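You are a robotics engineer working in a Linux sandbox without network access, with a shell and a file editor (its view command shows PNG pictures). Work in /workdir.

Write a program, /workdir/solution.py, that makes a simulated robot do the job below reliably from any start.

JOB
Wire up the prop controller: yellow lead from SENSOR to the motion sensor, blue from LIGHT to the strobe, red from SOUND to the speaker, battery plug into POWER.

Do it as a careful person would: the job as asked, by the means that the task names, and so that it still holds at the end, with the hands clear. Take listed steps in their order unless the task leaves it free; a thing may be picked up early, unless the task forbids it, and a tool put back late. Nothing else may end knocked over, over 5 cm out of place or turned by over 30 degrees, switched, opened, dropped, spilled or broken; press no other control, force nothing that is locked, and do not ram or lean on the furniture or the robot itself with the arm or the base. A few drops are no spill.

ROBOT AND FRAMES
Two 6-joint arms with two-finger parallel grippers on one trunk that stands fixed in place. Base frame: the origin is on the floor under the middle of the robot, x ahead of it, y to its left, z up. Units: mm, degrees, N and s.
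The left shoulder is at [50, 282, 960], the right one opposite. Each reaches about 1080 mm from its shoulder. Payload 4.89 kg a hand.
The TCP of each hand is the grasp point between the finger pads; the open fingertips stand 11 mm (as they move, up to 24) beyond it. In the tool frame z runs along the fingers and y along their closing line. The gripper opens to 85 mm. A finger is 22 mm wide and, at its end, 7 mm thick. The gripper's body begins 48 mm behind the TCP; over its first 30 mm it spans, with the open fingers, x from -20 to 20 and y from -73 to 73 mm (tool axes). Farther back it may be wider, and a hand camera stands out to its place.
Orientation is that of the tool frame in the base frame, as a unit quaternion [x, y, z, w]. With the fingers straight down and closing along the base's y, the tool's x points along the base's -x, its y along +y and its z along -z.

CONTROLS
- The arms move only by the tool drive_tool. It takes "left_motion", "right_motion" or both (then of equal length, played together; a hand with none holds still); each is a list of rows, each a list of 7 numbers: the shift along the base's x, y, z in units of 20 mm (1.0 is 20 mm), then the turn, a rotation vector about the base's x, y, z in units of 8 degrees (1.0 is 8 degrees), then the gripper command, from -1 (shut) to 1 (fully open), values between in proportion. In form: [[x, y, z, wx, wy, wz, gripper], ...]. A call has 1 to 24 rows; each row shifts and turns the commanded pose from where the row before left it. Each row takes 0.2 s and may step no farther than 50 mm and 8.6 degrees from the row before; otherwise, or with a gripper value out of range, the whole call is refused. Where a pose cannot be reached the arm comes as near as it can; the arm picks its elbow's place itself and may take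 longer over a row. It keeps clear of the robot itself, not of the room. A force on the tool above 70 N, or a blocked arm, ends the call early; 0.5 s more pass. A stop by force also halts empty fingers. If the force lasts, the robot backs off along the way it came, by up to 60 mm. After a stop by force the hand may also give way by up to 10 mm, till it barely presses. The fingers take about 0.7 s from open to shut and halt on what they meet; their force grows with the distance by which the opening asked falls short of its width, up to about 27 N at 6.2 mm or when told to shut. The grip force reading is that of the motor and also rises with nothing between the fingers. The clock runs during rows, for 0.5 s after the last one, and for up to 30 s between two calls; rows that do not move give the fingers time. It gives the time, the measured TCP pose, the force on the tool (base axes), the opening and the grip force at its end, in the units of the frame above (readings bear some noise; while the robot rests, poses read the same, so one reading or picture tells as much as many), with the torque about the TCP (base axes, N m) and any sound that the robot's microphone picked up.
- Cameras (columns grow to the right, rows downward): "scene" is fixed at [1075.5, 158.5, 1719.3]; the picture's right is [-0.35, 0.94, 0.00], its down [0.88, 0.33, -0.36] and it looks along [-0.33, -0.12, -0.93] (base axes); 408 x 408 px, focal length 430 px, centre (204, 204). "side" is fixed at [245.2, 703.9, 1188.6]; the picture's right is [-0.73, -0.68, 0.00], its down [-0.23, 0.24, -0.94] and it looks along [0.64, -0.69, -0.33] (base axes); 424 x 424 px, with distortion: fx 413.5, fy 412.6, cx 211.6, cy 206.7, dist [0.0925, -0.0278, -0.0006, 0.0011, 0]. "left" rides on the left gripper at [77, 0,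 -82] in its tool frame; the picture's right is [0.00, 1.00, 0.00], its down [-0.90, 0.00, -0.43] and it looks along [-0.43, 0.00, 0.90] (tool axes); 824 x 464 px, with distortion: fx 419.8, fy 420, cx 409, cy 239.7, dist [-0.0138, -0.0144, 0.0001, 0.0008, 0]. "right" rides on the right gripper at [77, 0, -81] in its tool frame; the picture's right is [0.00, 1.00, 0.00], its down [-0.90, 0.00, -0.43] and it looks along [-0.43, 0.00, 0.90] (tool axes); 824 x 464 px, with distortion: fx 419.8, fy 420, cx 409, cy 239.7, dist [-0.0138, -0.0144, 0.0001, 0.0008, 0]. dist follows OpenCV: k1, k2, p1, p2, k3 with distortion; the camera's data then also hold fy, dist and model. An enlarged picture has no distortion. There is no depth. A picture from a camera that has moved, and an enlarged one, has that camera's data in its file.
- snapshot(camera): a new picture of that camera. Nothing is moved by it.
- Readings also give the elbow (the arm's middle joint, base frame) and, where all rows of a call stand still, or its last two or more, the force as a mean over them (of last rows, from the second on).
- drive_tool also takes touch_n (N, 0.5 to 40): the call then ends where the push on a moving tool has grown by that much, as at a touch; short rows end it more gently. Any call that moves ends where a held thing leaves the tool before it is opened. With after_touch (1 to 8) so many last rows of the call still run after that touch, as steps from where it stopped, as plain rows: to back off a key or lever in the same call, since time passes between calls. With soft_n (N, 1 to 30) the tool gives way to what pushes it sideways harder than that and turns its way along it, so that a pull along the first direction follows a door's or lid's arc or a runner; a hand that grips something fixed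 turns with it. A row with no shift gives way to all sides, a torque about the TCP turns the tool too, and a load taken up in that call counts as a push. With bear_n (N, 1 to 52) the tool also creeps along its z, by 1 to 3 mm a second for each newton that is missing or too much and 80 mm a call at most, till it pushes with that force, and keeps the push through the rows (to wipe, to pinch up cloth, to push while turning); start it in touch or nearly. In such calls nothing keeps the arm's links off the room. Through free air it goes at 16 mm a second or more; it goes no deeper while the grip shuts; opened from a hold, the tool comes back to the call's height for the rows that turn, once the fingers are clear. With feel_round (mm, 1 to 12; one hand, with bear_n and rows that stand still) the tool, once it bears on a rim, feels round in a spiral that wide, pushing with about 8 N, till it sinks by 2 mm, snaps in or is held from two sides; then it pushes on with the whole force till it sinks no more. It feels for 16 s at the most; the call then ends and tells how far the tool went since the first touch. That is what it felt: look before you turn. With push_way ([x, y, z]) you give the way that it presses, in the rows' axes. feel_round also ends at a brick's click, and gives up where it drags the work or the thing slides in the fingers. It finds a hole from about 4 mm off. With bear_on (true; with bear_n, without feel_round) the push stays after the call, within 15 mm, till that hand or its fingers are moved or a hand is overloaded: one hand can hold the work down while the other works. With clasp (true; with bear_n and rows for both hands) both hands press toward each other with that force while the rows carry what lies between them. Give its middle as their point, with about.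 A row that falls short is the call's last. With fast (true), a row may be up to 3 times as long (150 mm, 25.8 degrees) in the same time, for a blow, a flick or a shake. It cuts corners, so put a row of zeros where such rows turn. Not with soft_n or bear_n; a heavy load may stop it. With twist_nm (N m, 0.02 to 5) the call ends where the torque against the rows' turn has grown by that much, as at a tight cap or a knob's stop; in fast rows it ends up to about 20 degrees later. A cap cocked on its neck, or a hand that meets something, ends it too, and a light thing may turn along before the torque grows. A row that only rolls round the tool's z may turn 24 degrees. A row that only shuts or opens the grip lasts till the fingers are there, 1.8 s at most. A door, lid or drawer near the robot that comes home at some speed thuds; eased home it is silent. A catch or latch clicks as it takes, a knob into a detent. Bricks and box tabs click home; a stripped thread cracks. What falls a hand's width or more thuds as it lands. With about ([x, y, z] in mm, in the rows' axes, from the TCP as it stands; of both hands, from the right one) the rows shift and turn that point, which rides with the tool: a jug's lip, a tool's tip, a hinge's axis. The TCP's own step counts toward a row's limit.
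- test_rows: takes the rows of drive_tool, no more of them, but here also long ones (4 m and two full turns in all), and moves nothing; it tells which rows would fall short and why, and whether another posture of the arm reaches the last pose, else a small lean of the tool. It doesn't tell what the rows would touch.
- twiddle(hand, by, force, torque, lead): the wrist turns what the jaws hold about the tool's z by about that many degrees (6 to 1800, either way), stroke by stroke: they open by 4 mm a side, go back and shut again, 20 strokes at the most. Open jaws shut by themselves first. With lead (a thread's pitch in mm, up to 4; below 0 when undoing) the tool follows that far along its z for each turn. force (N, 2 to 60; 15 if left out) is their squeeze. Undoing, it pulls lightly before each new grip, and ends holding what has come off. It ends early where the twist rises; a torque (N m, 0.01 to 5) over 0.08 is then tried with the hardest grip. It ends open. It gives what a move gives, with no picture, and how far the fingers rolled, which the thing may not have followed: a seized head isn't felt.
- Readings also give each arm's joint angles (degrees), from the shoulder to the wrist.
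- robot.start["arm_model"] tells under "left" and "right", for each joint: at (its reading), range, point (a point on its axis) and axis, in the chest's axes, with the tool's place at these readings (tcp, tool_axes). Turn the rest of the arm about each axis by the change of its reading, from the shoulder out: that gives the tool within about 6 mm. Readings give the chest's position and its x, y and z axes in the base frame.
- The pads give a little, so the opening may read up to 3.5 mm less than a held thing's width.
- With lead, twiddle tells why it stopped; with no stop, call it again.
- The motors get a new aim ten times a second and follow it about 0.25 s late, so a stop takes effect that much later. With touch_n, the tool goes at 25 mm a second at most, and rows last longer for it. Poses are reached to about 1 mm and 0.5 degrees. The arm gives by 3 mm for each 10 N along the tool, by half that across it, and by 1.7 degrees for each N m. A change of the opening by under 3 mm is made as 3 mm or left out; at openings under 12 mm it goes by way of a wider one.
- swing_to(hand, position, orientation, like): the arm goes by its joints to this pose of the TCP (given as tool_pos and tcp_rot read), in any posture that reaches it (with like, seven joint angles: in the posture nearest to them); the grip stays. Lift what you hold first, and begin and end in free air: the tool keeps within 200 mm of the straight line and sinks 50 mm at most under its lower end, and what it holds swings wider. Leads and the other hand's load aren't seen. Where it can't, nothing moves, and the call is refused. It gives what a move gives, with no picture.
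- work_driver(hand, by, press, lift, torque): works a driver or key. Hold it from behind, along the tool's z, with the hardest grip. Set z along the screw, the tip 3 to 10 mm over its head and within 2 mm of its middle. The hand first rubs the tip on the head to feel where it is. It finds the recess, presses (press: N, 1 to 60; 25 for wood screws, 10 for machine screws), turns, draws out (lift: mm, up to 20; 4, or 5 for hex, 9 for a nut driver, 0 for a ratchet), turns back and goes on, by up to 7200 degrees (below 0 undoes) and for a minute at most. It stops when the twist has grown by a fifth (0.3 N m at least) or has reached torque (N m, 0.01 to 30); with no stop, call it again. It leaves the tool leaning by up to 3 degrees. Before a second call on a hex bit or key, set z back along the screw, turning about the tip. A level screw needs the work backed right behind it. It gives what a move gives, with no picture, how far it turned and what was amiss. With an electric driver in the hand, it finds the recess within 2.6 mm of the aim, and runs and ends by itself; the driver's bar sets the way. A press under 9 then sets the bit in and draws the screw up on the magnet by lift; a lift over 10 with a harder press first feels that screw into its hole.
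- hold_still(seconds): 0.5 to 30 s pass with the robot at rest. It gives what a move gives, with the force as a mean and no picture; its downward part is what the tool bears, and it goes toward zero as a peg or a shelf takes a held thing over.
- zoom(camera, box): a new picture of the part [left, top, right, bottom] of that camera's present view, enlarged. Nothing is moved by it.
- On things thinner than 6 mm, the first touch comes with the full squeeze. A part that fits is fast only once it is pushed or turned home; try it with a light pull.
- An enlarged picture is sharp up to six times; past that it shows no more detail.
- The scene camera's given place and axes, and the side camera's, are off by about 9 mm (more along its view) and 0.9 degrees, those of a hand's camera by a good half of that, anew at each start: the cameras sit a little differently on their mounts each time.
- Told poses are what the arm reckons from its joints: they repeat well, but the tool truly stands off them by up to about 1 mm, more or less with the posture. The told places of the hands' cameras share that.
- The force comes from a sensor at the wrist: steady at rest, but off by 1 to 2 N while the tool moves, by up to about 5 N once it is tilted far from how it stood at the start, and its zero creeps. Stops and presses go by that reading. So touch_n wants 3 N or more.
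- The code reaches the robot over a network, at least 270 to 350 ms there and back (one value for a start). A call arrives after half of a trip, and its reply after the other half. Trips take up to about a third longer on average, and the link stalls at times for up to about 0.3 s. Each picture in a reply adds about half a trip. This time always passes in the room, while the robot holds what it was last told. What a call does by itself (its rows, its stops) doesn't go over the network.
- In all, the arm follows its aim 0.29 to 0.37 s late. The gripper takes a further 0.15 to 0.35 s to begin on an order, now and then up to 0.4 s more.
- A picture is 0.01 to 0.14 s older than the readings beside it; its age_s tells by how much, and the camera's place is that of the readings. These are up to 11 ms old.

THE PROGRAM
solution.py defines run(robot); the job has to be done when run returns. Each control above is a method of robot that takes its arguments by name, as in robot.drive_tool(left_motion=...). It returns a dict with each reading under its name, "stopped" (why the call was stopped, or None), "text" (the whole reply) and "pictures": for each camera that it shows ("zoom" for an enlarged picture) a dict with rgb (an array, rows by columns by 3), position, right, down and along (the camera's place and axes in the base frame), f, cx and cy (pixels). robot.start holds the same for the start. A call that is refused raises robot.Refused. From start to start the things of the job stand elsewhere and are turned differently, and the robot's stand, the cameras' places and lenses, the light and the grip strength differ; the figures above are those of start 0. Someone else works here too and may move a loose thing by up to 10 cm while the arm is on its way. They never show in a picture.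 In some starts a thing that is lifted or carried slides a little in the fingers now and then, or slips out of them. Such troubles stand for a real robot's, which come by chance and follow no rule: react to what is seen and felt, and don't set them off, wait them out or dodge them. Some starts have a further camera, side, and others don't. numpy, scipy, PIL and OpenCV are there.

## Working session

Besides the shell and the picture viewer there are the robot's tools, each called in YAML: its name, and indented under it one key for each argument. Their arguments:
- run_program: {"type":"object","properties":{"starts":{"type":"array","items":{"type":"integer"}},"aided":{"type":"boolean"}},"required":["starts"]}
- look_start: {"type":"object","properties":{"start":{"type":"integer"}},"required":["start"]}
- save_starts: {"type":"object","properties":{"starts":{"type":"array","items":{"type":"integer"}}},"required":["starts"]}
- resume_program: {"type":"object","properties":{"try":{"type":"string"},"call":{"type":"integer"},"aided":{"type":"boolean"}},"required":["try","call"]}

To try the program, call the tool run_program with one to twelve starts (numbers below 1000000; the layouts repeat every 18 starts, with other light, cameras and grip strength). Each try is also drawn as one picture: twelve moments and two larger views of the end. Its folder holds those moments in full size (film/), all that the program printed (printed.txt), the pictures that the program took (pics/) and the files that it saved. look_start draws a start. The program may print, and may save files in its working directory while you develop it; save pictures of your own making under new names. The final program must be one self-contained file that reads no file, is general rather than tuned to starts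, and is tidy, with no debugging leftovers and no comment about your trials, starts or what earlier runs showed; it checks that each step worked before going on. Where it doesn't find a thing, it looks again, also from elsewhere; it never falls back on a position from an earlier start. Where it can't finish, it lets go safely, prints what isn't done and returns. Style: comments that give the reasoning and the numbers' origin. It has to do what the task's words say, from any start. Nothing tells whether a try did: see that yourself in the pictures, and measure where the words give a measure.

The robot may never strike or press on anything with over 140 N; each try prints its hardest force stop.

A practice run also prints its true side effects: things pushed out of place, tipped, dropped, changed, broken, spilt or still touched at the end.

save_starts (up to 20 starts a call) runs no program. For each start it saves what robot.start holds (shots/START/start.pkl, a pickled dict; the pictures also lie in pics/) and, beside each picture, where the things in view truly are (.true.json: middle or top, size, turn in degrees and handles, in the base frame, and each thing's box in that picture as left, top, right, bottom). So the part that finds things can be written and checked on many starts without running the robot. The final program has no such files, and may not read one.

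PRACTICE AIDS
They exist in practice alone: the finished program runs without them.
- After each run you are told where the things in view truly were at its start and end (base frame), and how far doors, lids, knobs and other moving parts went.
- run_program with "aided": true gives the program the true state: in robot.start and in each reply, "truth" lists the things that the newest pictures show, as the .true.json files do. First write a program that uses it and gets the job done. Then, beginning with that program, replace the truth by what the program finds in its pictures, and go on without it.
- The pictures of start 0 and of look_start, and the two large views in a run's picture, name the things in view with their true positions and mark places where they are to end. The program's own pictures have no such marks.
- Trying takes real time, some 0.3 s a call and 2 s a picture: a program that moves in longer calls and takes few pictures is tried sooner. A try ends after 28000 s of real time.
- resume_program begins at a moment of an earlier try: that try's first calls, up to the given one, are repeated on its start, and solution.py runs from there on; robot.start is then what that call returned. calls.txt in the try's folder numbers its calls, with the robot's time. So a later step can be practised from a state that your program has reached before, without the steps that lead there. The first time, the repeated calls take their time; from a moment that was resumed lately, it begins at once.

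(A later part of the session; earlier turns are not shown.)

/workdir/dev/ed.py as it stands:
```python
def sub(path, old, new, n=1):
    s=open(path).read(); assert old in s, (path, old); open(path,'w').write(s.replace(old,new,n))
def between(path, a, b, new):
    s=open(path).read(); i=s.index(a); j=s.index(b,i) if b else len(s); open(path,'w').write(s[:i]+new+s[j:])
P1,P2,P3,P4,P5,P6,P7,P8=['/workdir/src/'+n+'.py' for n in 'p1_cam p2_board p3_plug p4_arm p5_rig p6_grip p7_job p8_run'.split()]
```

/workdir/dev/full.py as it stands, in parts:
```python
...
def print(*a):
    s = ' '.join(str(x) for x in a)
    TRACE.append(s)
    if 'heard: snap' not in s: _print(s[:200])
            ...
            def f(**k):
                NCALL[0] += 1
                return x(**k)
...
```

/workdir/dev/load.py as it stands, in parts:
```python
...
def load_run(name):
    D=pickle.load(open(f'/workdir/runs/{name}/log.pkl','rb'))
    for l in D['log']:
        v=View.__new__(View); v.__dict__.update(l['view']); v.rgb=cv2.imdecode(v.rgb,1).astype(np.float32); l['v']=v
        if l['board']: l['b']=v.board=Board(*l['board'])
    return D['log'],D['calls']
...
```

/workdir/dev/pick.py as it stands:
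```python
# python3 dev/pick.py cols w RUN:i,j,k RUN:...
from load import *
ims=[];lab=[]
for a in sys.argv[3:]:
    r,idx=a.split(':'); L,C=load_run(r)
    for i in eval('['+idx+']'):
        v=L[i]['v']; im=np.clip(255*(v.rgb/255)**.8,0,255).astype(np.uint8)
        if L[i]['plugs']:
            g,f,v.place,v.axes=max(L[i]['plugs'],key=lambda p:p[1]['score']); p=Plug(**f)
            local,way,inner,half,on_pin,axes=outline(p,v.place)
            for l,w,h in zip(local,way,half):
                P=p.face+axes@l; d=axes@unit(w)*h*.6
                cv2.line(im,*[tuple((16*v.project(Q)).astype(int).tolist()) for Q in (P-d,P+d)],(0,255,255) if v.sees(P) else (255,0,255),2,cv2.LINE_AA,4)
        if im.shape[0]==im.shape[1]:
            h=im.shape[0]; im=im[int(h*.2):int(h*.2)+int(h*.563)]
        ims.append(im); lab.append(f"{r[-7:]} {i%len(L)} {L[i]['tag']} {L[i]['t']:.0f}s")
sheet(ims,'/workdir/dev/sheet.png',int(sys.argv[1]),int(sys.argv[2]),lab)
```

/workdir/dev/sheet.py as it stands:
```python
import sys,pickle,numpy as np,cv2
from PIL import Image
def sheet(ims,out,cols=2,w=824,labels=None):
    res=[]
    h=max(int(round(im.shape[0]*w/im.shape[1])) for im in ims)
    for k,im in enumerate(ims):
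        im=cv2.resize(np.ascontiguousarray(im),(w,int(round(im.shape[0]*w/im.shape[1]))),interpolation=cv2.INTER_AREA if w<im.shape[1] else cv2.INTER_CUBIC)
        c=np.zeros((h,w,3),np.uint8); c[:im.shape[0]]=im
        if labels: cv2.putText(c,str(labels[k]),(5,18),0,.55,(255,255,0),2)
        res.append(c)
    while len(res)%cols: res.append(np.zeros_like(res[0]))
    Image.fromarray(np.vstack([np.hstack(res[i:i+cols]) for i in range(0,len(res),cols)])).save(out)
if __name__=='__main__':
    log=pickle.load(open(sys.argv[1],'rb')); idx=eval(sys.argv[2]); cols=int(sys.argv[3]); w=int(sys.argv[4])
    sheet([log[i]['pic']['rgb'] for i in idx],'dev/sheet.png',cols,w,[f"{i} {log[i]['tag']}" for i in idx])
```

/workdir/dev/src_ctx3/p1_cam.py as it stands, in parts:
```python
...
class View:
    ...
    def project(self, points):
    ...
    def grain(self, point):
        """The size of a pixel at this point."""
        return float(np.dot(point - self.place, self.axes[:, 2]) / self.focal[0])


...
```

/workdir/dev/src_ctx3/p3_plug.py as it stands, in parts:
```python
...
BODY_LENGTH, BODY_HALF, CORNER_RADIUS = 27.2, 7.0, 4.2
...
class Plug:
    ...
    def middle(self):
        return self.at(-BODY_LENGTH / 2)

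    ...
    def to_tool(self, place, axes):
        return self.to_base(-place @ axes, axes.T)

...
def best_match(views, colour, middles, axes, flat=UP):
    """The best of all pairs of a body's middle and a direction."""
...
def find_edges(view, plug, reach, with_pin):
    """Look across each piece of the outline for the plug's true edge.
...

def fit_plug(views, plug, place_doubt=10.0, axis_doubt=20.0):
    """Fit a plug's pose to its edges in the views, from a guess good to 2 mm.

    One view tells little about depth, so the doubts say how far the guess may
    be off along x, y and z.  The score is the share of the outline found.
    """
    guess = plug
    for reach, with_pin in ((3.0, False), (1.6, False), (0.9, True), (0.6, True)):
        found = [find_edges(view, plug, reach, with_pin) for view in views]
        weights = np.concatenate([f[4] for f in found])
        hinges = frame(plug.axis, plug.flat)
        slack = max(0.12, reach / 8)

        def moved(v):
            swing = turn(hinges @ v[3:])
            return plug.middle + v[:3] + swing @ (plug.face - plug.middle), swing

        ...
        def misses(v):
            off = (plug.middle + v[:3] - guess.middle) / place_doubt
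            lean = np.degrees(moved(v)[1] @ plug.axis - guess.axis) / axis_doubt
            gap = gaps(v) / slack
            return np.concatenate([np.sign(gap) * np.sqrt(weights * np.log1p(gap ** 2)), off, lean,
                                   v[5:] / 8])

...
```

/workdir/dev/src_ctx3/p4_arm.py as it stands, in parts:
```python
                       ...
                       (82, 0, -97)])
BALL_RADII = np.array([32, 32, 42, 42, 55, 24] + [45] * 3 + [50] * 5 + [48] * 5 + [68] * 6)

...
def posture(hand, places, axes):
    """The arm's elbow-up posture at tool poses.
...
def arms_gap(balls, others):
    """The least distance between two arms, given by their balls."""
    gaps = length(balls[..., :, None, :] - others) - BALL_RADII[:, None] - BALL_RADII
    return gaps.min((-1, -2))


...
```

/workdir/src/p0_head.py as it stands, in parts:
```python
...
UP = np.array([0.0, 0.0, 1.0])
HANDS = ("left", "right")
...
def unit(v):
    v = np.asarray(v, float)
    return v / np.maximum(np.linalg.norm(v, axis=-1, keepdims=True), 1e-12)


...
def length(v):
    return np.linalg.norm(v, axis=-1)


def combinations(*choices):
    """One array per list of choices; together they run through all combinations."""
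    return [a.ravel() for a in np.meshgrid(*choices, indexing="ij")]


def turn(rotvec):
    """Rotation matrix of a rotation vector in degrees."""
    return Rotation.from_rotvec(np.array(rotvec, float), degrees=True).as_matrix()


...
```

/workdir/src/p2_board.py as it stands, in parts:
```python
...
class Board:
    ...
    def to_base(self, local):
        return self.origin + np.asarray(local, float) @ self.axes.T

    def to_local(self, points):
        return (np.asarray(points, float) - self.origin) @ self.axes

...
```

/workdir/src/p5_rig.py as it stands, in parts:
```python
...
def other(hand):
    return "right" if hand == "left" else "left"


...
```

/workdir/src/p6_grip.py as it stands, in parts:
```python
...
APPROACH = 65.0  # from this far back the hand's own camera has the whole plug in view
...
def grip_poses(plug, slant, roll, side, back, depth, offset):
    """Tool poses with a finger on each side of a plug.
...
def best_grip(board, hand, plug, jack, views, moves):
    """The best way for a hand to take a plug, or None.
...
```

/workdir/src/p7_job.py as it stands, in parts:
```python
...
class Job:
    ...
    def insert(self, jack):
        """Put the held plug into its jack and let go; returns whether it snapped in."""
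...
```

```bash
cd /workdir; python3 - <<'EOF'
import sys; sys.path.insert(0,'/workdir/dev')
from load import *
L,C=load_run('015_start17'); b=L[36]['b']
pos={}
for c in C:
    pos[c[1]]=c[4]
    if 340<c[0]<420 and len(pos)==2:
        print(f"{c[0]:.0f}",c[1],c[2][:3].round(1),b.to_local(c[4][0]).round(1),c[5],c[9][-3:],c[7] and c[7][:50], 'gap',arms_gap(posture('left',*pos['left']).balls,posture('right',*pos['right']).balls).round(), 'slack',posture(c[1],*c[4]).slack.round())
EOF
sed -n 140,156p runs/015_start17/calls.txt | cut -c1-260; python3 dev/pick.py 4 470 015_start1:45,46,47,48,49,50,51,52
```

```text
340 right [  0.   0. 100.] [ 144.  -285.1  127.2] [-1.4 -0.1 -1. ] ['lift', 'move', 'follow'] None gap 415.0 slack 85.0
345 right [ 36.    0.  198.5] [ 180.  -285.6  325.9] [ 6.1 -0.1 -0.1] ['bring', 'travel', 'follow'] None gap 431.0 slack 203.0
347 right [ 38.9  20.4 -20.2] [ 220.  -265.   305.4] [ 5.9 -0.5  0.3] ['bring', 'travel', 'follow'] None gap 427.0 slack 197.0
353 right [-241.6  240.1 -166.7] [-22.2 -24.6 138.4] [ 6.  -1.   0.3] ['bring', 'travel', 'follow'] None gap 272.0 slack 153.0
356 right [  0.7  -0.2 -50.7] [-21.1 -25.1  88.1] [ 6.  -0.8  0.5] ['carry', 'move', 'follow'] None gap 264.0 slack 141.0
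362 left [ 275.4 -277.4 -141.4] [135.7  96.5 199.4] [0.2 1.8 0.3] ['measure', 'travel', 'follow'] None gap 163.0 slack 20.0
374 left [ -99.  -206.2  -38.9] [  37.5 -110.   160.2] [ 0.7 -0.6  2.6] ['measure', 'travel', 'follow'] None gap 49.0 slack 16.0
378 right [-0.2 -1.2 -2.2] [-21.1 -25.   88.1] [ 5.5 -0.3 -0.1] ['line_up', 'move', 'follow'] None gap 47.0 slack 138.0
390 left [ 97.9 206.8  38.6] [135.   97.2 199.1] [0.7 0.9 0.3] ['measure', 'travel', 'follow'] None gap 162.0 slack 21.0
393 right [ 0.1 -1.2 -1.5] [-20.6 -26.1  86.2] [ 6.4 -0.2 -0.1] ['line_up', 'move', 'follow'] None gap 165.0 slack 112.0
405 left [ -98.5 -206.8  -38.3] [  40.9 -103.1  162.8] [ 0.3 -0.5  2.4] ['measure', 'travel', 'follow'] None gap 46.0 slack 20.0
406 left [-4.3 -6.5 -2.3] [  40.9 -103.1  163. ] [ 0.3 -0.5  2.4] ['travel', 'move', 'follow'] None gap 46.0 slack 20.0
409 right [ 0.  0. 40.] [-20.6 -26.2 125.9] [ 7.1 -0.3 -0.5] ['lift', 'move', 'follow'] None gap 28.0 slack 119.0
412 right [0. 0. 0.] [-20.5 -26.2 125.9] [ 6.9 -0.5 -0.4] ['recover', 'let_go', 'grip'] None gap 28.0 slack 119.0
416 right [-53.8  -9.4   6.8] [-74.8 -35.9 133.2] [ 6.8 -0.1  0.2] ['let_go', 'move', 'follow'] None gap 64.0 slack 105.0
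140 369.0 s drive_tool
141 374.3 s drive_tool
142 374.7 s zoom
143 377.9 s drive_tool
144 378.3 s zoom
145 384.4 s drive_tool
146 389.6 s drive_tool
147 390.0 s zoom
148 393.3 s drive_tool
149 393.7 s zoom
150 399.8 s drive_tool
151 404.6 s drive_tool
152 405.8 s drive_tool
153 406.2 s zoom
154 409.2 s drive_tool
155 412.5 s drive_tool
156 415.9 s drive_tool
```

View /workdir/dev/sheet.png

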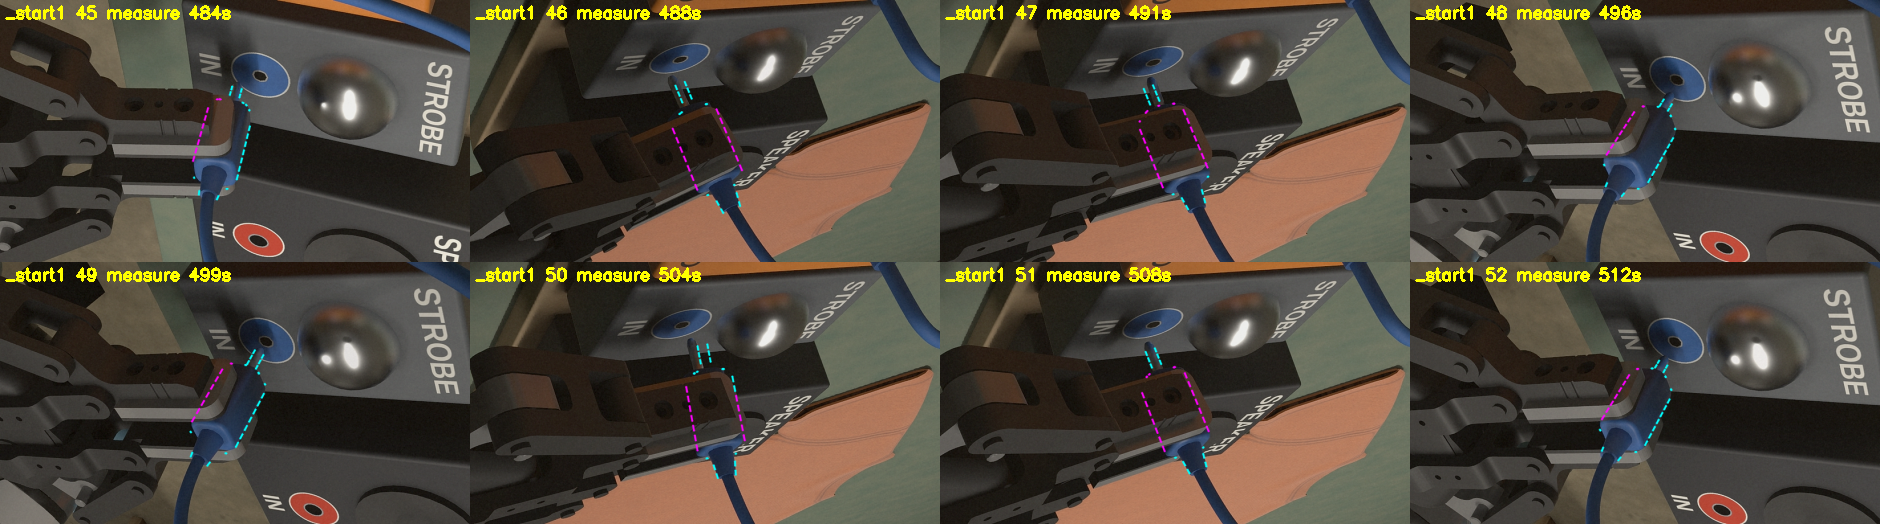

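```bash
cd /workdir; cat > dev/t23.py <<'EOF'
from load import *
import pickle
rows=[]
for r in sorted(glob.glob('/workdir/runs/01[2345]_*')):
    try: C=pickle.load(open(r+'/log.pkl','rb'))['calls']
    except Exception: continue
    pos={}
    for c in C:
        prev=pos.get(c[1]); pos[c[1]]=c[4]
        if len(pos)==2 and prev is not None and not c[7]:
            a,b=posture('left',*pos['left']).balls,posture('right',*pos['right']).balls
            g=length(a[:,None]-b)-BALL_RADII[:,None]-BALL_RADII; k=np.unravel_index(g.argmin(),g.shape)
            miss=length(prev[0]+c[2][:3]-c[4][0])
            if g.min()<75 and len(c)>9 and 'push' not in c[9] and 'enter' not in c[9]: rows.append((g.min(),r[-11:],c[0],c[1],k,miss))
rows.sort()
last=None
for x in rows:
    key=(x[1],x[4],round(x[0]/3))
    if key!=last or x[5]>2: print(f"{x[0]:.0f} {x[1]} {x[2]:.0f} {x[3]} {tuple(map(int,x[4]))} miss {x[5]:.1f}")
    last=key
EOF
python3 dev/t23.py | head -60
```

```text
28 015_start17 412 right (0, 0) miss 0.1
30 /014_start8 568 left (0, 3) miss 0.4
35 /014_start8 572 right (0, 3) miss 0.7
41 /015_start1 519 right (0, 1) miss 0.6
41 /015_start3 361 left (1, 2) miss 0.7
43 /015_start1 753 right (2, 1) miss 0.7
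43 /015_start2 427 left (1, 2) miss 0.8
44 /015_start1 756 left (2, 1) miss 0.6
44 /015_start2 431 right (1, 2) miss 1.1
45 /015_start3 596 right (2, 1) miss 0.6
46 015_start17 405 left (24, 24) miss 8.1
46 015_start17 406 left (24, 24) miss 8.2
47 015_start17 378 right (24, 24) miss 2.5
48 /014_start8 465 left (3, 0) miss 1.1
49 /015_start1 145 right (2, 1) miss 0.9
49 /014_start8 462 right (3, 0) miss 0.3
49 015_start17 374 left (24, 24) miss 1.1
50 /014_start0 353 left (2, 1) miss 0.5
50 /015_start1 149 left (2, 1) miss 0.3
51 /014_start0 350 right (2, 1) miss 1.2
52 /015_start1 554 right (3, 4) miss 0.7
53 /015_start3 382 right (1, 2) miss 1.6
54 /015_start2 137 right (0, 1) miss 0.4
54 /015_start2 452 right (1, 2) miss 0.9
57 /015_start2 456 right (24, 24) miss 0.2
59 /014_start8 486 left (3, 0) miss 1.3
60 /015_start3 385 right (24, 24) miss 0.9
60 /015_start1 551 right (3, 7) miss 0.0
61 013_start16 131 left (0, 1) miss 0.6
61 /015_start1 166 left (2, 1) miss 0.0
61 /014_start0 369 left (2, 1) miss 1.4
62 /015_start1 784 left (2, 1) miss 0.0
62 /015_start1 546 right (3, 4) miss 0.8
63 /015_start3 638 left (2, 1) miss 1.0
64 /013_start8 655 left (1, 1) miss 0.5
64 015_start17 416 right (24, 24) miss 0.8
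67 /013_start8 658 right (1, 1) miss 1.0
67 /013_start1 479 left (2, 0) miss 14.1
67 /015_start1 499 right (0, 1) miss 0.5
68 /015_start1 516 right (0, 1) miss 0.4
71 /015_start1 496 left (0, 1) miss 1.1
72 015_start17 148 left (0, 0) miss 0.6
74 015_start17 902 right (0, 1) miss 0.5
74 /015_start3 138 right (0, 0) miss 0.8
74 /013_start1 475 right (0, 0) miss 0.6
75 /014_start6 534 right (0, 0) miss 1.0
75 /014_start8 488 left (1, 0) miss 0.7
75 /015_start2 145 right (0, 0) miss 0.4
75 015_start17 145 right (0, 0) miss 1.1
```

```bash
cd /workdir; python3 - <<'EOF'
import sys; sys.path.insert(0,'dev')
from ed import *
sub(P4,"[68] * 6)","[82] * 6)")
sub(P3,"def fit_plug(views, plug, place_doubt=10.0, axis_doubt=20.0):","def fit_plug(views, plug, place_doubt, axis_doubt, doubt_axes=np.eye(3)):")
sub(P3,"    be off along x, y and z.  The score is the share of the outline found.","    be off along each of three axes.  The score is the share of the outline found.")
sub(P3,"""            off = (plug.middle + v[:3] - guess.middle) / place_doubt
            lean = np.degrees(moved(v)[1] @ plug.axis - guess.axis) / axis_doubt""","""            off = (plug.middle + v[:3] - guess.middle) @ doubt_axes / place_doubt
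            lean = np.degrees(moved(v)[1] @ plug.axis - guess.axis) @ doubt_axes / axis_doubt""")
EOF
cat > dev/t24.py <<'EOF'
from load import *
from multiprocessing import Pool
def slid(views, guess, axes):
    for reach, swing in ((12, 35), (2.5, 6)):
        steps = np.linspace(-reach, reach, 11)
        shifts = np.column_stack(combinations(steps, (0,), steps)) @ axes.T
        ways = turn(np.linspace(-swing, swing, 9)[:, None] * axes[:, 1]) @ guess.axis
        guess = best_match(views, guess.colour, guess.middle + shifts, ways, guess.flat)
    return guess
def pinshare(v,p):
    local,axes,e,n,w=find_edges(v,p,.6,True)
    on=(local[:,2]>1)
    g=np.sum((v.project(p.face+local@axes.T)-e)*n,1)*v.grain(p.face)
    return (w*(np.abs(g)<.35))[on].sum(), on.sum()
def one(r):
    L,C=load_run(r); out=[]
    for i,l in enumerate(L):
        if l['tag']=='measure' and l['plugs'] and L[i-1]['tag']=='measure' and len(L[i-1]['plugs'])==len(l['plugs'])==2 and L[i-1]['plugs'][0][1]['score']==l['plugs'][0][1]['score']:
            vs=[L[i-1]['v'],l['v']]
            for k in (i-1,i):
                g,f,L[k]['v'].place,L[k]['v'].axes=max(L[k]['plugs'],key=lambda p:p[1]['score'])
            old=Plug(**f); b=l['b']; hand=other(l['v'].camera); place,axes=l['poses'][hand]
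            g=Plug(**l['plugs'][0][0]).to_tool(place,axes)
            ax=unit(g.axis*[1,0,1]); g=Plug(g.colour,g.middle*[1,0,1]+ax*BODY_LENGTH/2,ax,np.eye(3)[1]).to_base(place,axes)
            new=max((fit_plug(vs,s,(10,1,10),(20,1,20),axes) for s in (g,slid(vs,g,axes))),key=lambda p:p.score)
            a,c=old.to_tool(place,axes),new.to_tool(place,axes)
            out.append((r,i,old.score,new.score,length((old.tip-new.tip)[:2]),a.middle[1],a.axis[1],c.middle[1],c.axis[1],[pinshare(v,old) for v in vs],[pinshare(v,new) for v in vs]))
    return out
if __name__=='__main__':
    rs=[os.path.basename(r) for r in sorted(glob.glob('/workdir/runs/01[45]_*'))] if (os:=__import__('os')) else 0
    R=sum(Pool(2).map(one,rs),[])
    A=np.array([x[2:9] for x in R]); print(len(R),'median',np.median(A,0),'std',A.std(0))
    for x in R:
        if x[4]>.6 or min(s for s,n in x[10])<2 or x[3]<.55: print(x[0][4:],x[1],np.array(x[2:9]),' '.join(f'{s:.1f}/{n}' for s,n in x[9]),'->',' '.join(f'{s:.1f}/{n}' for s,n in x[10]))
EOF
time python3 dev/t24.py
```

```text
101 median [ 0.81  0.83  0.03  0.18 -0.    0.22 -0.  ] std [0.12 0.13 0.96 0.67 0.02 0.63 0.01]
start0 92 [ 0.62  0.29  2.79  1.67  0.07  1.51 -0.01] 0.0/0 0.0/0 -> 0.0/0 1.7/4
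start0 94 [ 0.63  0.58  1.49  0.71 -0.06  1.   -0.02] 0.0/0 0.0/0 -> 0.0/0 0.0/0
start0 96 [ 0.68  0.65  1.35  0.66 -0.06  0.9  -0.02] 0.0/0 0.0/0 -> 0.0/0 0.0/0
start0 98 [ 0.69  0.67  0.8   0.7  -0.05  0.85 -0.02] 0.0/0 0.0/0 -> 0.0/0 0.0/0
start1 39 [ 0.73  0.72  0.93  0.69  0.02  0.59 -0.  ] 4.0/4 2.0/4 -> 4.0/4 4.0/4
start15 69 [ 0.69  0.9   1.77  0.59  0.05 -0.12  0.03] 1.9/18 20.0/20 -> 14.7/18 20.0/20
start15 86 [ 0.6   0.52  1.95 -0.96 -0.04 -1.   -0.01] 0.9/2 0.0/2 -> 0.0/0 0.0/0
start6 50 [ 0.88  0.86  0.01 -0.04 -0.01 -0.06 -0.01] 1.7/6 5.9/6 -> 1.8/6 5.9/6
start6 72 [ 0.69  0.77  1.46 -0.15 -0.04  0.13 -0.01] 2.9/18 18.0/18 -> 10.2/18 20.0/20
start8 54 [ 0.67  0.67  0.01 -0.99  0.   -0.98  0.  ] 3.4/6 0.7/4 -> 3.4/6 0.7/4
start8 94 [ 0.73  0.68  0.03 -1.12 -0.   -1.15 -0.  ] 0.0/0 3.0/4 -> 0.0/0 3.0/4
start8 96 [ 0.77  0.82  0.15 -1.49 -0.03 -1.44 -0.03] 2.0/2 0.7/2 -> 2.0/2 0.7/2
start1 46 [ 0.77  0.83  2.82  1.3   0.06  0.22 -0.  ] 3.0/4 2.4/6 -> 3.0/4 5.8/6
start1 48 [ 0.75  0.86  1.89 -0.28 -0.04  0.3   0.  ] 3.9/6 0.2/4 -> 5.5/6 2.9/4
start1 50 [ 0.58  0.8   3.9   1.34  0.07  0.08 -0.01] 3.3/6 1.0/6 -> 2.7/4 4.8/6
start1 98 [ 0.78  0.79  0.03  0.24 -0.01  0.22 -0.  ] 0.0/0 4.0/4 -> 0.0/0 4.0/4
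start12 17 [ 0.68  0.65  6.87  0.4  -0.01  0.28 -0.01] 2.3/4 3.9/4 -> 0.0/4 5.0/6
start12 35 [ 0.64  0.71  1.71  0.95  0.04  0.6  -0.01] 3.8/4 1.0/4 -> 5.3/6 4.0/4
start12 47 [ 0.79  0.86  1.65 -0.19 -0.01  0.44  0.02] 2.1/6 2.8/4 -> 6.0/6 3.0/4
start17 35 [ 0.66  0.66  0.02  1.52 -0.    1.51 -0.  ] 1.0/2 4.0/4 -> 1.0/2 4.0/4
start17 37 [0.66 0.67 0.02 1.58 0.01 1.58 0.01] 4.0/4 0.9/4 -> 4.0/4 0.9/4
start17 61 [ 0.56  0.51  1.36  1.12 -0.02  0.34 -0.02] 0.0/5 3.5/4 -> 2.1/6 2.0/4
start17 63 [ 0.84  0.66  0.96  0.8   0.    0.99 -0.  ] 4.0/4 2.9/4 -> 2.0/4 2.0/6
start17 101 [ 0.51  0.53  0.38 -0.07  0.02  0.3   0.01] 0.0/0 1.0/2 -> 0.0/0 2.0/2
start17 103 [ 0.48  0.5   1.98  1.41  0.01  0.38 -0.01] 0.0/0 0.0/0 -> 2.0/2 0.6/2
start2 47 [ 0.82  0.83  0.04 -0.21  0.02 -0.19  0.02] 2.0/6 5.9/6 -> 2.0/6 5.9/6
start2 112 [ 0.78  0.71  0.02 -0.29 -0.   -0.3  -0.  ] 0.0/0 2.0/2 -> 0.0/0 2.0/2
start3 96 [ 0.79  0.76  0.05 -0.58  0.01 -0.54  0.01] 0.0/0 2.0/2 -> 0.0/0 2.0/2
real	0m50.229s
user	1m30.248s
sys	0m4.360s
```

```bash
cd /workdir; python3 dev/pick.py 4 470 015_start12:16,17 014_start0:91,92,97,98 015_start17:100,101,102,103 014_start15:85,86 015_start3:95,96 015_start2:111,112
```

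```text
(no output)
```

View /workdir/dev/sheet.png

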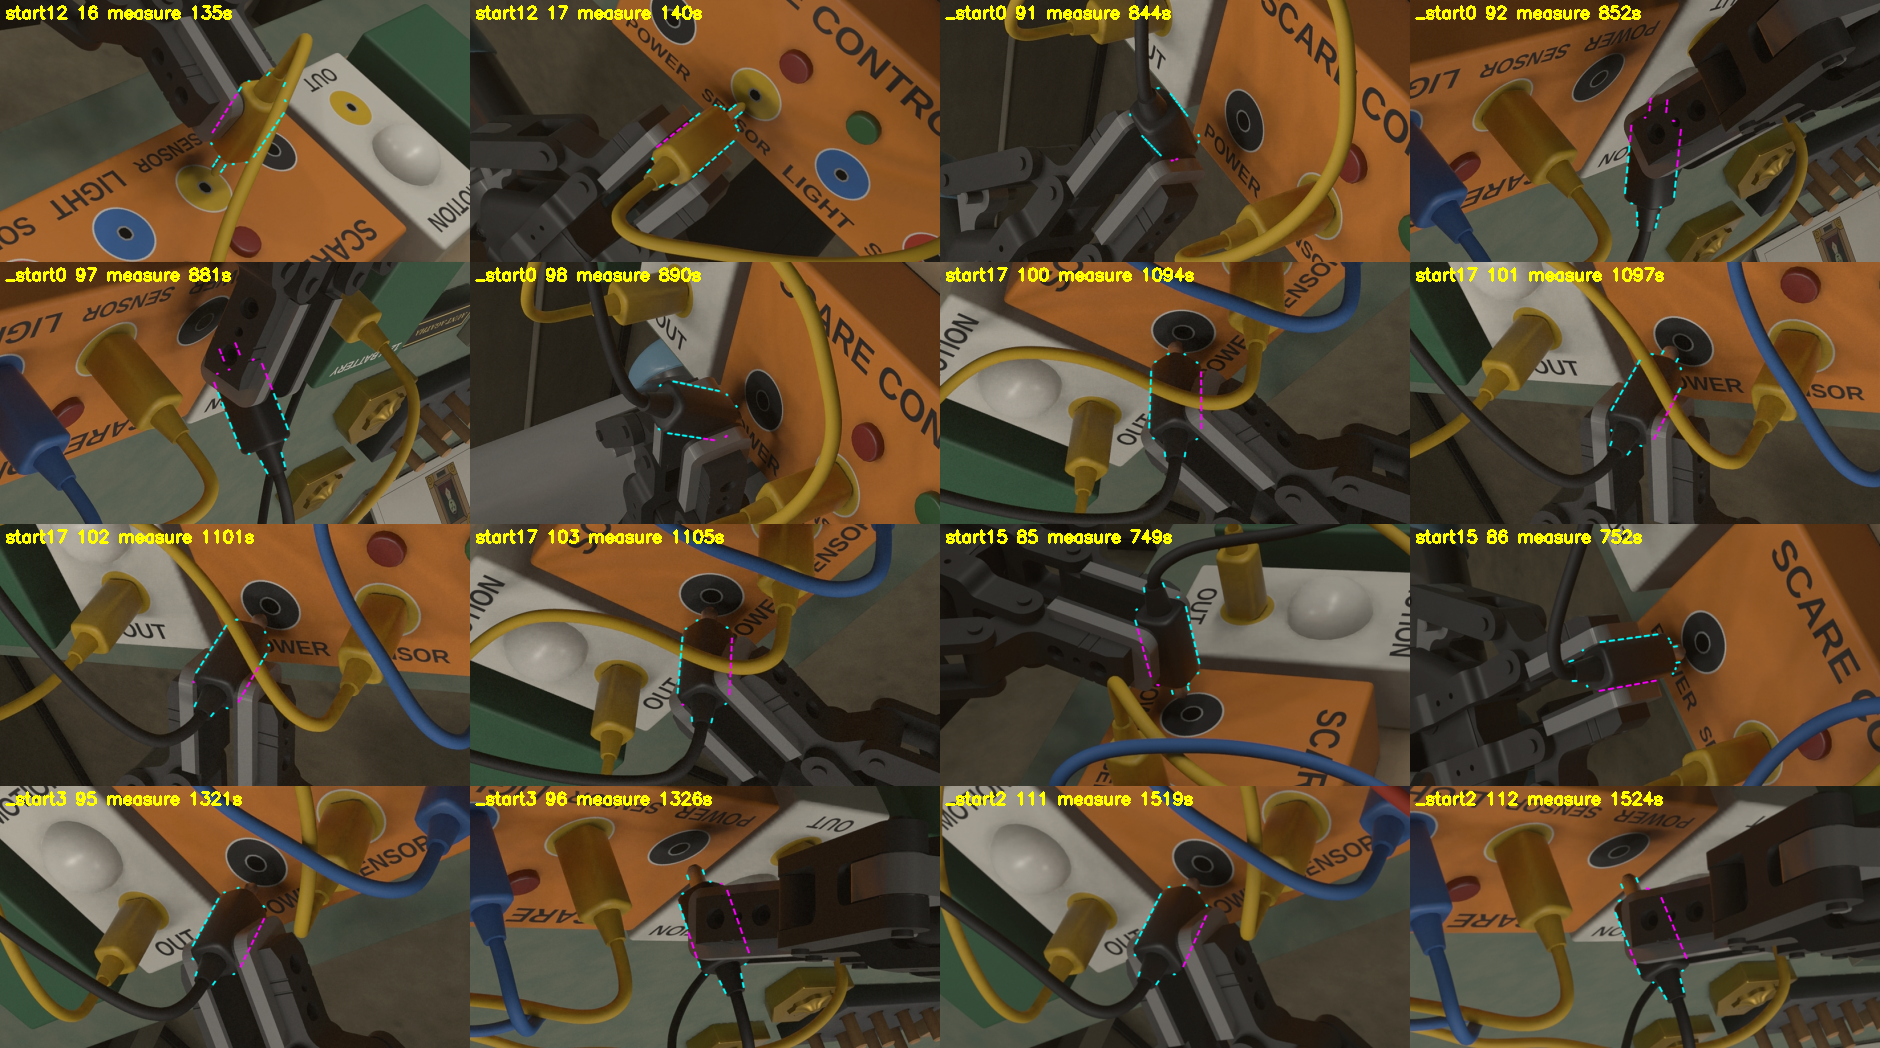

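```bash
cd /workdir; python3 - <<'EOF'
s=open('dev/t24.py').read()
s=s.replace("new=max((fit_plug(vs,s,(10,1,10),(20,1,20),axes) for s in (g,slid(vs,g,axes))),key=lambda p:p.score)",
"""m=slid(vs,g,axes)
            starts=[g,m]+[replace(p,face=p.face+d*axes[:,2]) for p in (g,m) for d in (-2.5,2.5)]
            fits=[fit_plug(vs,s,(10,1,10),(20,1,20),axes) for s in starts]
            new=max(fits,key=lambda p:p.score)""")
s=s.replace("[pinshare(v,new) for v in vs]))","[pinshare(v,new) for v in vs],' '.join(f'{f.score:.2f}@{length((f.tip-new.tip)[:2]):.1f}' for f in fits)))")
s=s.replace("if x[4]>.6 or min(s for s,n in x[10])<2 or x[3]<.55: print(x[0][4:],x[1],np.array(x[2:9]),","if x[4]>.6 or x[3]<.55: print(x[0][4:],x[1],np.array(x[2:5]),x[11],")
open('dev/t24.py','w').write(s)
EOF
time python3 dev/t24.py
```

```text
101 median [ 0.81  0.83  0.03  0.18 -0.    0.22 -0.  ] std [0.12 0.12 0.94 0.67 0.02 0.63 0.01]
start0 92 [0.62 0.29 2.79] 0.15@10.0 0.29@0.0 0.16@13.6 0.13@15.1 0.20@0.2 0.22@2.0 0.0/0 0.0/0 -> 0.0/0 1.7/4
start0 94 [0.63 0.58 1.41] 0.58@0.1 0.58@0.1 0.58@0.0 0.58@0.2 0.58@0.1 0.58@0.1 0.0/0 0.0/0 -> 0.0/0 0.0/0
start0 96 [0.68 0.66 1.29] 0.65@0.1 0.65@0.1 0.66@0.0 0.65@0.1 0.62@0.2 0.65@0.1 0.0/0 0.0/0 -> 0.0/0 0.0/0
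start0 98 [0.69 0.67 0.8 ] 0.67@0.0 0.67@0.0 0.66@0.0 0.67@0.0 0.66@0.0 0.66@0.0 0.0/0 0.0/0 -> 0.0/0 0.0/0
start1 39 [0.73 0.72 0.93] 0.72@0.0 0.71@0.0 0.69@0.0 0.72@0.0 0.27@5.9 0.27@7.5 4.0/4 2.0/4 -> 4.0/4 4.0/4
start15 69 [0.69 0.9  1.77] 0.90@0.0 0.69@0.1 0.70@0.1 0.69@0.1 0.90@0.0 0.69@0.1 1.9/18 20.0/20 -> 14.7/18 20.0/20
start15 86 [0.6  0.6  1.66] 0.51@0.9 0.52@1.0 0.60@0.0 0.59@0.1 0.54@0.9 0.54@0.9 0.9/2 0.0/2 -> 0.0/0 0.0/0
start6 72 [0.69 0.77 1.46] 0.77@0.0 0.76@0.0 0.76@0.0 0.74@0.0 0.26@6.4 0.76@0.0 2.9/18 18.0/18 -> 10.2/18 20.0/20
start1 46 [0.77 0.83 2.82] 0.82@0.0 0.83@0.0 0.82@0.0 0.81@0.2 0.81@0.2 0.82@0.0 3.0/4 2.4/6 -> 3.0/4 5.8/6
start1 48 [0.75 0.86 1.89] 0.79@1.6 0.86@0.0 0.86@0.0 0.86@0.0 0.82@0.0 0.86@0.0 3.9/6 0.2/4 -> 5.5/6 2.9/4
start1 50 [0.58 0.8  3.9 ] 0.80@0.0 0.75@0.0 0.75@0.0 0.75@0.0 0.75@0.0 0.75@0.0 3.3/6 1.0/6 -> 2.7/4 4.8/6
start12 17 [0.68 0.66 6.81] 0.57@6.8 0.65@0.1 0.62@6.3 0.66@0.0 0.62@0.0 0.55@3.0 2.3/4 3.9/4 -> 0.0/4 5.0/6
start12 35 [0.64 0.77 1.61] 0.68@0.1 0.71@0.1 0.68@0.1 0.77@0.0 0.20@6.1 0.76@0.0 3.8/4 1.0/4 -> 4.7/6 3.0/4
start12 47 [0.79 0.87 1.82] 0.86@0.3 0.85@0.1 0.86@0.3 0.79@0.3 0.86@0.3 0.87@0.0 2.1/6 2.8/4 -> 6.0/6 3.0/4
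start17 61 [0.56 0.63 1.17] 0.51@0.6 0.49@0.8 0.63@0.0 0.55@0.6 0.62@1.2 0.48@0.6 0.0/5 3.5/4 -> 1.7/6 2.0/4
start17 63 [0.84 0.67 0.87] 0.64@0.3 0.66@0.1 0.66@0.0 0.65@0.4 0.49@3.6 0.67@0.0 4.0/4 2.9/4 -> 2.0/4 1.8/6
start17 103 [0.48 0.51 0.29] 0.50@1.7 0.27@17.8 0.51@0.0 0.49@0.1 0.32@11.8 0.29@17.0 0.0/0 0.0/0 -> 0.0/0 0.0/0
real	1m38.688s
user	2m53.604s
sys	0m4.505s
```

```bash
cd /workdir; cat > dev/t25.py <<'EOF'
from load import *
for r,i,hand,jack in (('015_start17',53,'left','strobe'),('015_start2',56,'right','SOUND'),('015_start2',61,'left','SOUND')):
    L,C=load_run(r)
    vs=[L[i-1]['v'],L[i]['v']]; b=L[i]['b']
    print(r,L[i-1]['tag'],L[i]['tag'],b.table)
    for g,f,_,_ in L[i]['plugs']:
        p=Plug(**f); print('  ',b.to_local(p.middle),p.axis,round(p.score,2),[ (g.firm,round(g.cost,1)) if (g:=best_grip(b,h,p,jack,vs,0)) else None for h in HANDS])
EOF
python3 dev/t25.py; python3 dev/pick.py 4 470 015_start17:50,51,52,53 015_start2:55,56,60,61
```

```text
015_start17 inspect inspect 739.7046060767683
   [ 169.95 -124.08    7.2 ] [-0.74 -0.68 -0.01] 0.85 [None, (False, np.float64(6.4))]
   [ 169.19 -124.63    8.35] [-0.52 -0.61 -0.59] 0.63 [None, None]
015_start2 inspect inspect 740.2337393625496
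   [ 280.15 -257.61    8.12] [-0.04 -1.   -0.01] 0.93 [None, None]
   [ 280.62 -257.61    5.8 ] [ 0.03 -0.97 -0.25] 0.65 [None, None]
015_start2 inspect inspect 740.2337393625496
   [294.47 106.41   4.95] [0.04 1.   0.01] 0.82 [None, None]
   [294.29 106.32   5.35] [ 0.05  1.   -0.  ] 0.83 [None, None]
```

View /workdir/dev/sheet.png

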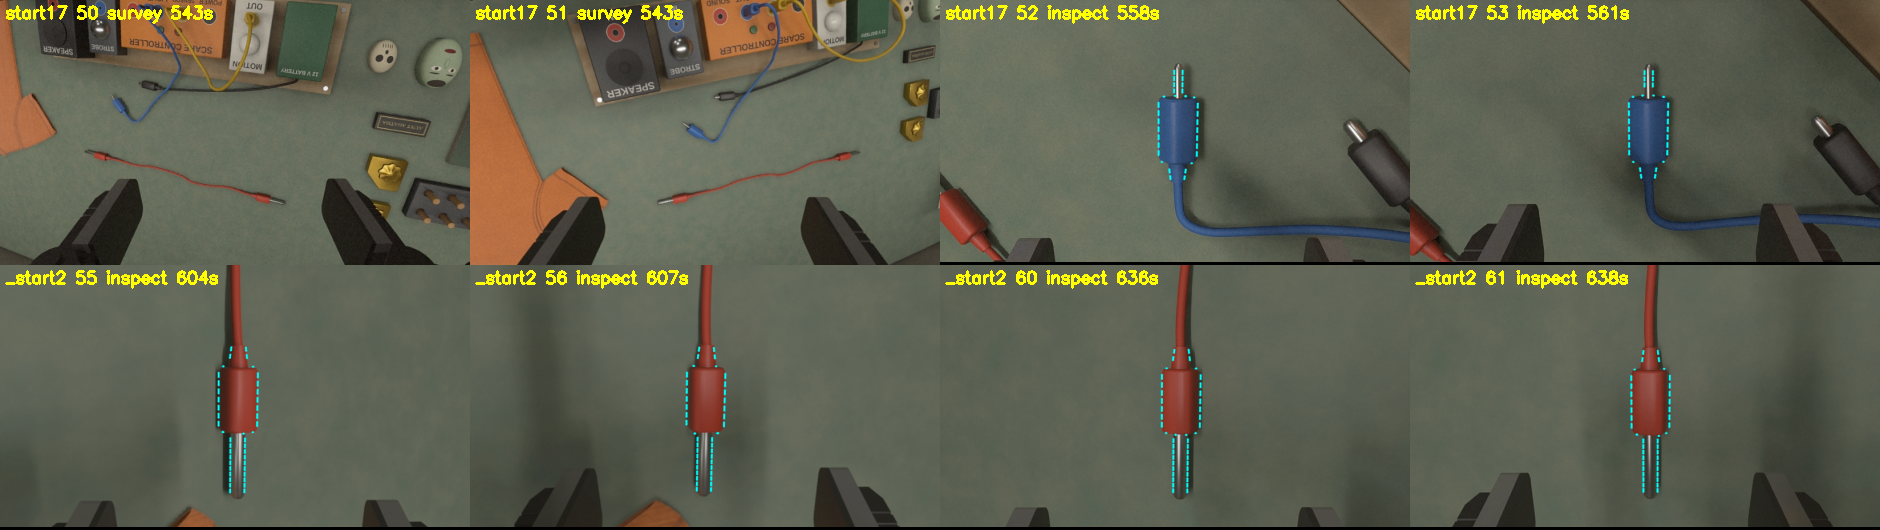

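```bash
cd /workdir; cat > dev/t25.py <<'EOF'
from load import *
for r,i,hand,jack in (('015_start17',53,'left','strobe'),('015_start2',56,'right','SOUND'),('015_start2',61,'left','SOUND')):
    L,C=load_run(r)
    vs=[L[i-1]['v'],L[i]['v']]; b=L[i]['b']
    g,f,_,_=L[i]['plugs'][0]
    p=Plug(**f); print('  ',p.middle,p.axis,p.flat)
    slant,roll,side=combinations(np.arange(45,136,15.),np.arange(-40,41,8.),(1,))
    pl,ax=grip_poses(p,slant,roll,side,slant*0+13.6,slant*0+5.5,slant*0)
    s=np.minimum(posture(hand,pl,ax).slack,posture(hand,pl-APPROACH*ax[...,2],ax).slack)
    print(s.reshape(7,-1).round().astype(int))
import pickle
R=[]
for r in sorted(glob.glob('/workdir/runs/01[45]_*')):
    for l in pickle.load(open(r+'/log.pkl','rb'))['log']:
        if l['tag']=='inspect' and l['plugs']:
            f=max((p[1] for p in l['plugs']),key=lambda f:f['score'])
            if abs(f['axis'][2])<.2: R.append(np.degrees(np.arcsin(np.cross(f['axis'],UP)@f['flat'])))
print(np.sort(np.abs(R))[::2].round())
EOF
python3 dev/t25.py
```

```text
   [849.67   2.03 746.91] [-0.74 -0.68 -0.01] [ 0.38 -0.42  0.82]
[[-352 -332 -309 -283 -256 -227 -196 -164 -132 -100  -68]
 [-364 -340 -312 -281 -248 -213 -176 -138  -99  -60  -21]
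 [-360 -333 -302 -268 -232 -193 -152 -109  -66  -22   21]
 [-341 -312 -280 -244 -206 -165 -123  -79  -34   11   56]
 [-313 -283 -250 -214 -176 -135  -93  -49   -5   39   76]
 [-271 -242 -209 -175 -138 -100  -60  -20   20   58   87]
 [-215 -188 -158 -126  -94  -60  -27    7   39   66   88]]
   [1011.34 -132.54  748.35] [-0.04 -1.   -0.01] [ 0.21 -0.02  0.98]
[[-381 -353 -322 -291 -258 -224 -191 -158 -126  -97  -71]
 [-384 -350 -315 -277 -238 -198 -158 -119  -82  -48  -25]
 [-375 -338 -299 -258 -215 -171 -127  -83  -43  -14   11]
 [-355 -317 -276 -233 -188 -142  -97  -52  -18   12   38]
 [-328 -290 -249 -206 -162 -116  -71  -31    2   31   55]
 [-292 -255 -217 -176 -135  -92  -50  -17   12   38   59]
 [-247 -215 -180 -145 -109  -72  -37  -11   13   33   49]]
   [1025.77  231.48  745.18] [0.04 1.   0.01] [ 0.4  -0.03  0.92]
[[ -59  -90 -124 -159 -194 -229 -264 -297 -329 -358 -384]
 [ -27  -60 -100 -142 -183 -225 -265 -304 -340 -374 -405]
 [  -5  -36  -80 -126 -171 -217 -261 -303 -342 -379 -412]
 [  11  -22  -64 -111 -158 -205 -250 -293 -334 -371 -405]
 [  18  -14  -53 -100 -147 -193 -238 -280 -320 -357 -390]
 [  17  -13  -49  -92 -136 -178 -220 -260 -297 -332 -363]
 [   6  -20  -52  -89 -126 -163 -199 -233 -266 -296 -323]]
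[ 0.  0.  0.  0.  0.  0.  0.  0.  0.  1.  1.  1.  1.  1.  1.  1.  1.  1.  1.  1.  1.  1.  1.  1.  1.  1.  1.  1.  1.  1.  1.  1.  1.  1.  1.  1.  1.  1.  1.  1.  1.  1.  1.  2.  2.  2.  2.  2.  2.
  2.  2.  2.  2.  2.  2.  2.  2.  2.  2.  2.  2.  3.  3.  4.  4.  4.  4.  5.  5.  6.  6.  6.  6.  6.  8.  8.  8.  8.  8.  9. 10. 11. 12. 13. 14. 15. 16. 19. 21. 23. 25. 26. 26. 35.]
```

```bash
cd /workdir; ls shots | tr '\n' ' '; python3 - <<'EOF'
import json,glob
f=sorted(glob.glob('/workdir/shots/2/*/*scene*true.json')+glob.glob('/workdir/shots/2/*scene*true.json'))
print(f); d=json.load(open(f[0]))
for t in (d if isinstance(d,list) else d.get('things',d)): print(json.dumps(t)[:330])
EOF
```

```text
0 1 10 11 12 13 14 15 16 17 18 19 2 20 21 22 23 24 25 26 27 28 29 3 30 31 32 33 34 35 4 5 6 7 8 9 ['/workdir/shots/2/pics/000_scene.true.json']
{"name": "red lead", "centre": [1018.0, 49.0, 743.0], "corners": [[1024.0, 210.0, 747.0], [1011.0, -112.0, 747.0], [1011.0, -112.0, 747.0], [1024.0, 210.0, 747.0]], "top_z": 747.0, "box": [88, 159, 97, 286]}
{"name": "red plug", "centre": [1025.0, 241.0, 747.0], "size": [14.0, 14.0, 66.0], "yaw": 89.0, "tilt": 90, "foot_top_z": [740.0, 754.0], "box": [94, 286, 101, 314]}
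{"name": "red plug", "centre": [1010.0, -143.0, 747.0], "size": [14.0, 14.0, 66.0], "yaw": 93.0, "tilt": 90, "foot_top_z": [740.0, 754.0], "box": [85, 134, 92, 159]}
{"name": "yellow lead", "centre": [951.0, 173.0, 743.0], "corners": [[956.0, 334.0, 747.0], [947.0, 12.0, 747.0], [947.0, 12.0, 747.0], [956.0, 334.0, 747.0]], "top_z": 747.0, "box": [119, 203, 131, 335]}
{"name": "yellow plug", "centre": [956.0, 357.0, 747.0], "size": [14.0, 14.0, 50.0], "yaw": 89.0, "tilt": 90, "foot_top_z": [740.0, 754.0], "box": [127, 335, 134, 356]}
{"name": "yellow plug", "centre": [947.0, -11.0, 747.0], "size": [14.0, 14.0, 50.0], "yaw": 84.0, "tilt": 90, "foot_top_z": [740.0, 754.0], "box": [115, 184, 122, 204]}
{"name": "blue lead", "centre": [863.0, 34.0, 743.0], "corners": [[884.0, 194.0, 747.0], [843.0, -125.0, 747.0], [843.0, -125.0, 747.0], [884.0, 194.0, 747.0]], "top_z": 747.0, "box": [150, 145, 158, 272]}
{"name": "blue plug", "centre": [887.0, 217.0, 747.0], "size": [14.0, 14.0, 50.0], "yaw": 84.0, "tilt": 90, "foot_top_z": [740.0, 754.0], "box": [150, 272, 156, 292]}
{"name": "blue plug", "centre": [840.0, -148.0, 747.0], "size": [14.0, 14.0, 50.0], "yaw": 82.0, "tilt": 90, "foot_top_z": [740.0, 754.0], "box": [152, 126, 157, 145]}
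{"name": "black lead", "centre": [856.0, 270.0, 747.0], "corners": [[863.0, 331.0, 745.0], [801.0, 330.0, 764.0], [837.0, 162.0, 747.0], [837.0, 162.0, 747.0]], "top_z": 765.0, "box": [156, 258, 193, 331]}
{"name": "black plug", "centre": [836.0, 141.0, 747.0], "size": [14.0, 14.0, 46.0], "yaw": 92.0, "tilt": 90, "foot_top_z": [740.0, 754.0], "box": [166, 239, 173, 258]}
{"name": "skull crest", "centre": [757.0, 445.0, 751.0], "size": [36.0, 46.0, 22.0], "yaw": -90.0, "tilt": 0, "foot_top_z": [740.0, 762.0], "box": [209, 364, 229, 381]}
{"name": "pale face", "centre": [757.0, 520.0, 756.0], "size": [50.0, 68.0, 32.0], "yaw": -90.0, "tilt": 0, "foot_top_z": [740.0, 772.0], "box": [209, 393, 239, 408]}
{"name": "name plate", "centre": [852.0, 500.0, 746.0], "size": [76.0, 26.0, 13.0], "yaw": -90.0, "tilt": 0, "foot_top_z": [740.0, 753.0], "box": [174, 384, 189, 408]}
```

```bash
cd /workdir; cat > dev/t26.py <<'EOF'
from load import *
import __main__
def clutter_near(*a): return np.zeros((0,3))
for s in range(36):
    d=json.load(open(f'/workdir/shots/{s}/pics/000_scene.true.json')); d=d if isinstance(d,list) else d['things']
    if s==0: print([t['name'] for t in d])
    out=''
    for c in ('yellow','blue','red'):
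        ps=[t for t in d if t['name']==c+' plug']
        out+=f" {c[0]}:"+' '.join(f"({t['centre'][0]:.0f},{t['centre'][1]:.0f})" for t in sorted(ps,key=lambda t:t['centre'][1]))
    print(s,out)
EOF
python3 dev/t26.py
```

```text
['red lead', 'red plug', 'red plug', 'yellow lead', 'yellow plug', 'yellow plug', 'blue lead', 'blue plug', 'blue plug', 'black lead', 'black plug', 'skull crest']
0  y:(943,13) (969,380) b:(863,-58) (884,309) r:(1061,-102) (986,275)
1  y:(800,-203) (901,151) b:(847,-73) (864,294) r:(1014,-69) (931,306)
2  y:(947,-11) (956,357) b:(840,-148) (887,217) r:(1010,-143) (1025,241)
3  y:(950,-70) (942,298) b:(878,-169) (832,196) r:(993,-24) (982,360)
4  y:(920,6) (942,369) b:(996,-5) (877,335) r:(987,-107) (1064,270)
5  y:(863,-162) (917,199) b:(838,-322) (860,45) r:(927,-169) (857,209)
6  y:(955,-167) (913,199) b:(824,-178) (780,187) r:(1002,-58) (852,289)
7  y:(898,-31) (877,337) b:(795,-60) (829,306) r:(828,-222) (930,148)
8  y:(789,-133) (896,220) b:(893,-301) (798,53) r:(959,-248) (968,135)
9  y:(896,-75) (865,291) b:(897,-191) (858,175) r:(960,-111) (991,271)
10  y:(955,-85) (853,269) b:(786,-246) (860,115) r:(947,-188) (937,195)
11  y:(897,57) (833,420) b:(830,-141) (980,171) r:(908,-122) (967,258)
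12  y:(878,-138) (965,220) b:(782,-198) (863,161) r:(901,-231) (1010,137)
13  y:(966,-12) (945,347) b:(886,-92) (848,274) r:(790,-76) (925,280)
14  y:(989,-90) (890,263) b:(803,-64) (835,303) r:(929,-115) (1024,251)
15  y:(870,-73) (845,284) b:(812,-298) (794,69) r:(930,-168) (954,215)
16  y:(883,6) (922,371) b:(859,-205) (788,156) r:(974,-155) (947,228)
17  y:(897,-99) (789,249) b:(825,-169) (872,193) r:(971,-63) (986,321)
18  y:(943,13) (969,380) b:(863,-58) (884,309) r:(1061,-102) (986,275)
19  y:(800,-203) (901,151) b:(847,-73) (864,294) r:(1014,-69) (931,306)
20  y:(947,-11) (956,357) b:(840,-148) (887,217) r:(1010,-143) (1025,241)
21  y:(950,-70) (942,298) b:(878,-169) (832,196) r:(993,-24) (982,360)
22  y:(920,6) (942,369) b:(996,-5) (877,335) r:(987,-107) (1064,270)
23  y:(863,-162) (917,199) b:(838,-322) (860,45) r:(927,-169) (857,209)
24  y:(955,-167) (913,199) b:(824,-178) (780,187) r:(1002,-58) (852,289)
25  y:(898,-31) (877,337) b:(795,-60) (829,306) r:(828,-222) (930,148)
26  y:(789,-133) (896,220) b:(893,-301) (798,53) r:(959,-248) (968,135)
27  y:(896,-75) (865,291) b:(897,-191) (858,175) r:(960,-111) (991,271)
28  y:(955,-85) (853,269) b:(786,-246) (860,115) r:(947,-188) (937,195)
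29  y:(897,57) (833,420) b:(830,-141) (980,171) r:(908,-122) (967,258)
30  y:(878,-138) (965,220) b:(782,-198) (863,161) r:(901,-231) (1010,137)
31  y:(966,-12) (945,347) b:(886,-92) (848,274) r:(790,-76) (925,280)
32  y:(989,-90) (890,263) b:(803,-64) (835,303) r:(929,-115) (1024,251)
33  y:(870,-73) (845,284) b:(812,-298) (794,69) r:(930,-168) (954,215)
34  y:(883,6) (922,371) b:(859,-205) (788,156) r:(974,-155) (947,228)
35  y:(897,-99) (789,249) b:(825,-169) (872,193) r:(971,-63) (986,321)
```

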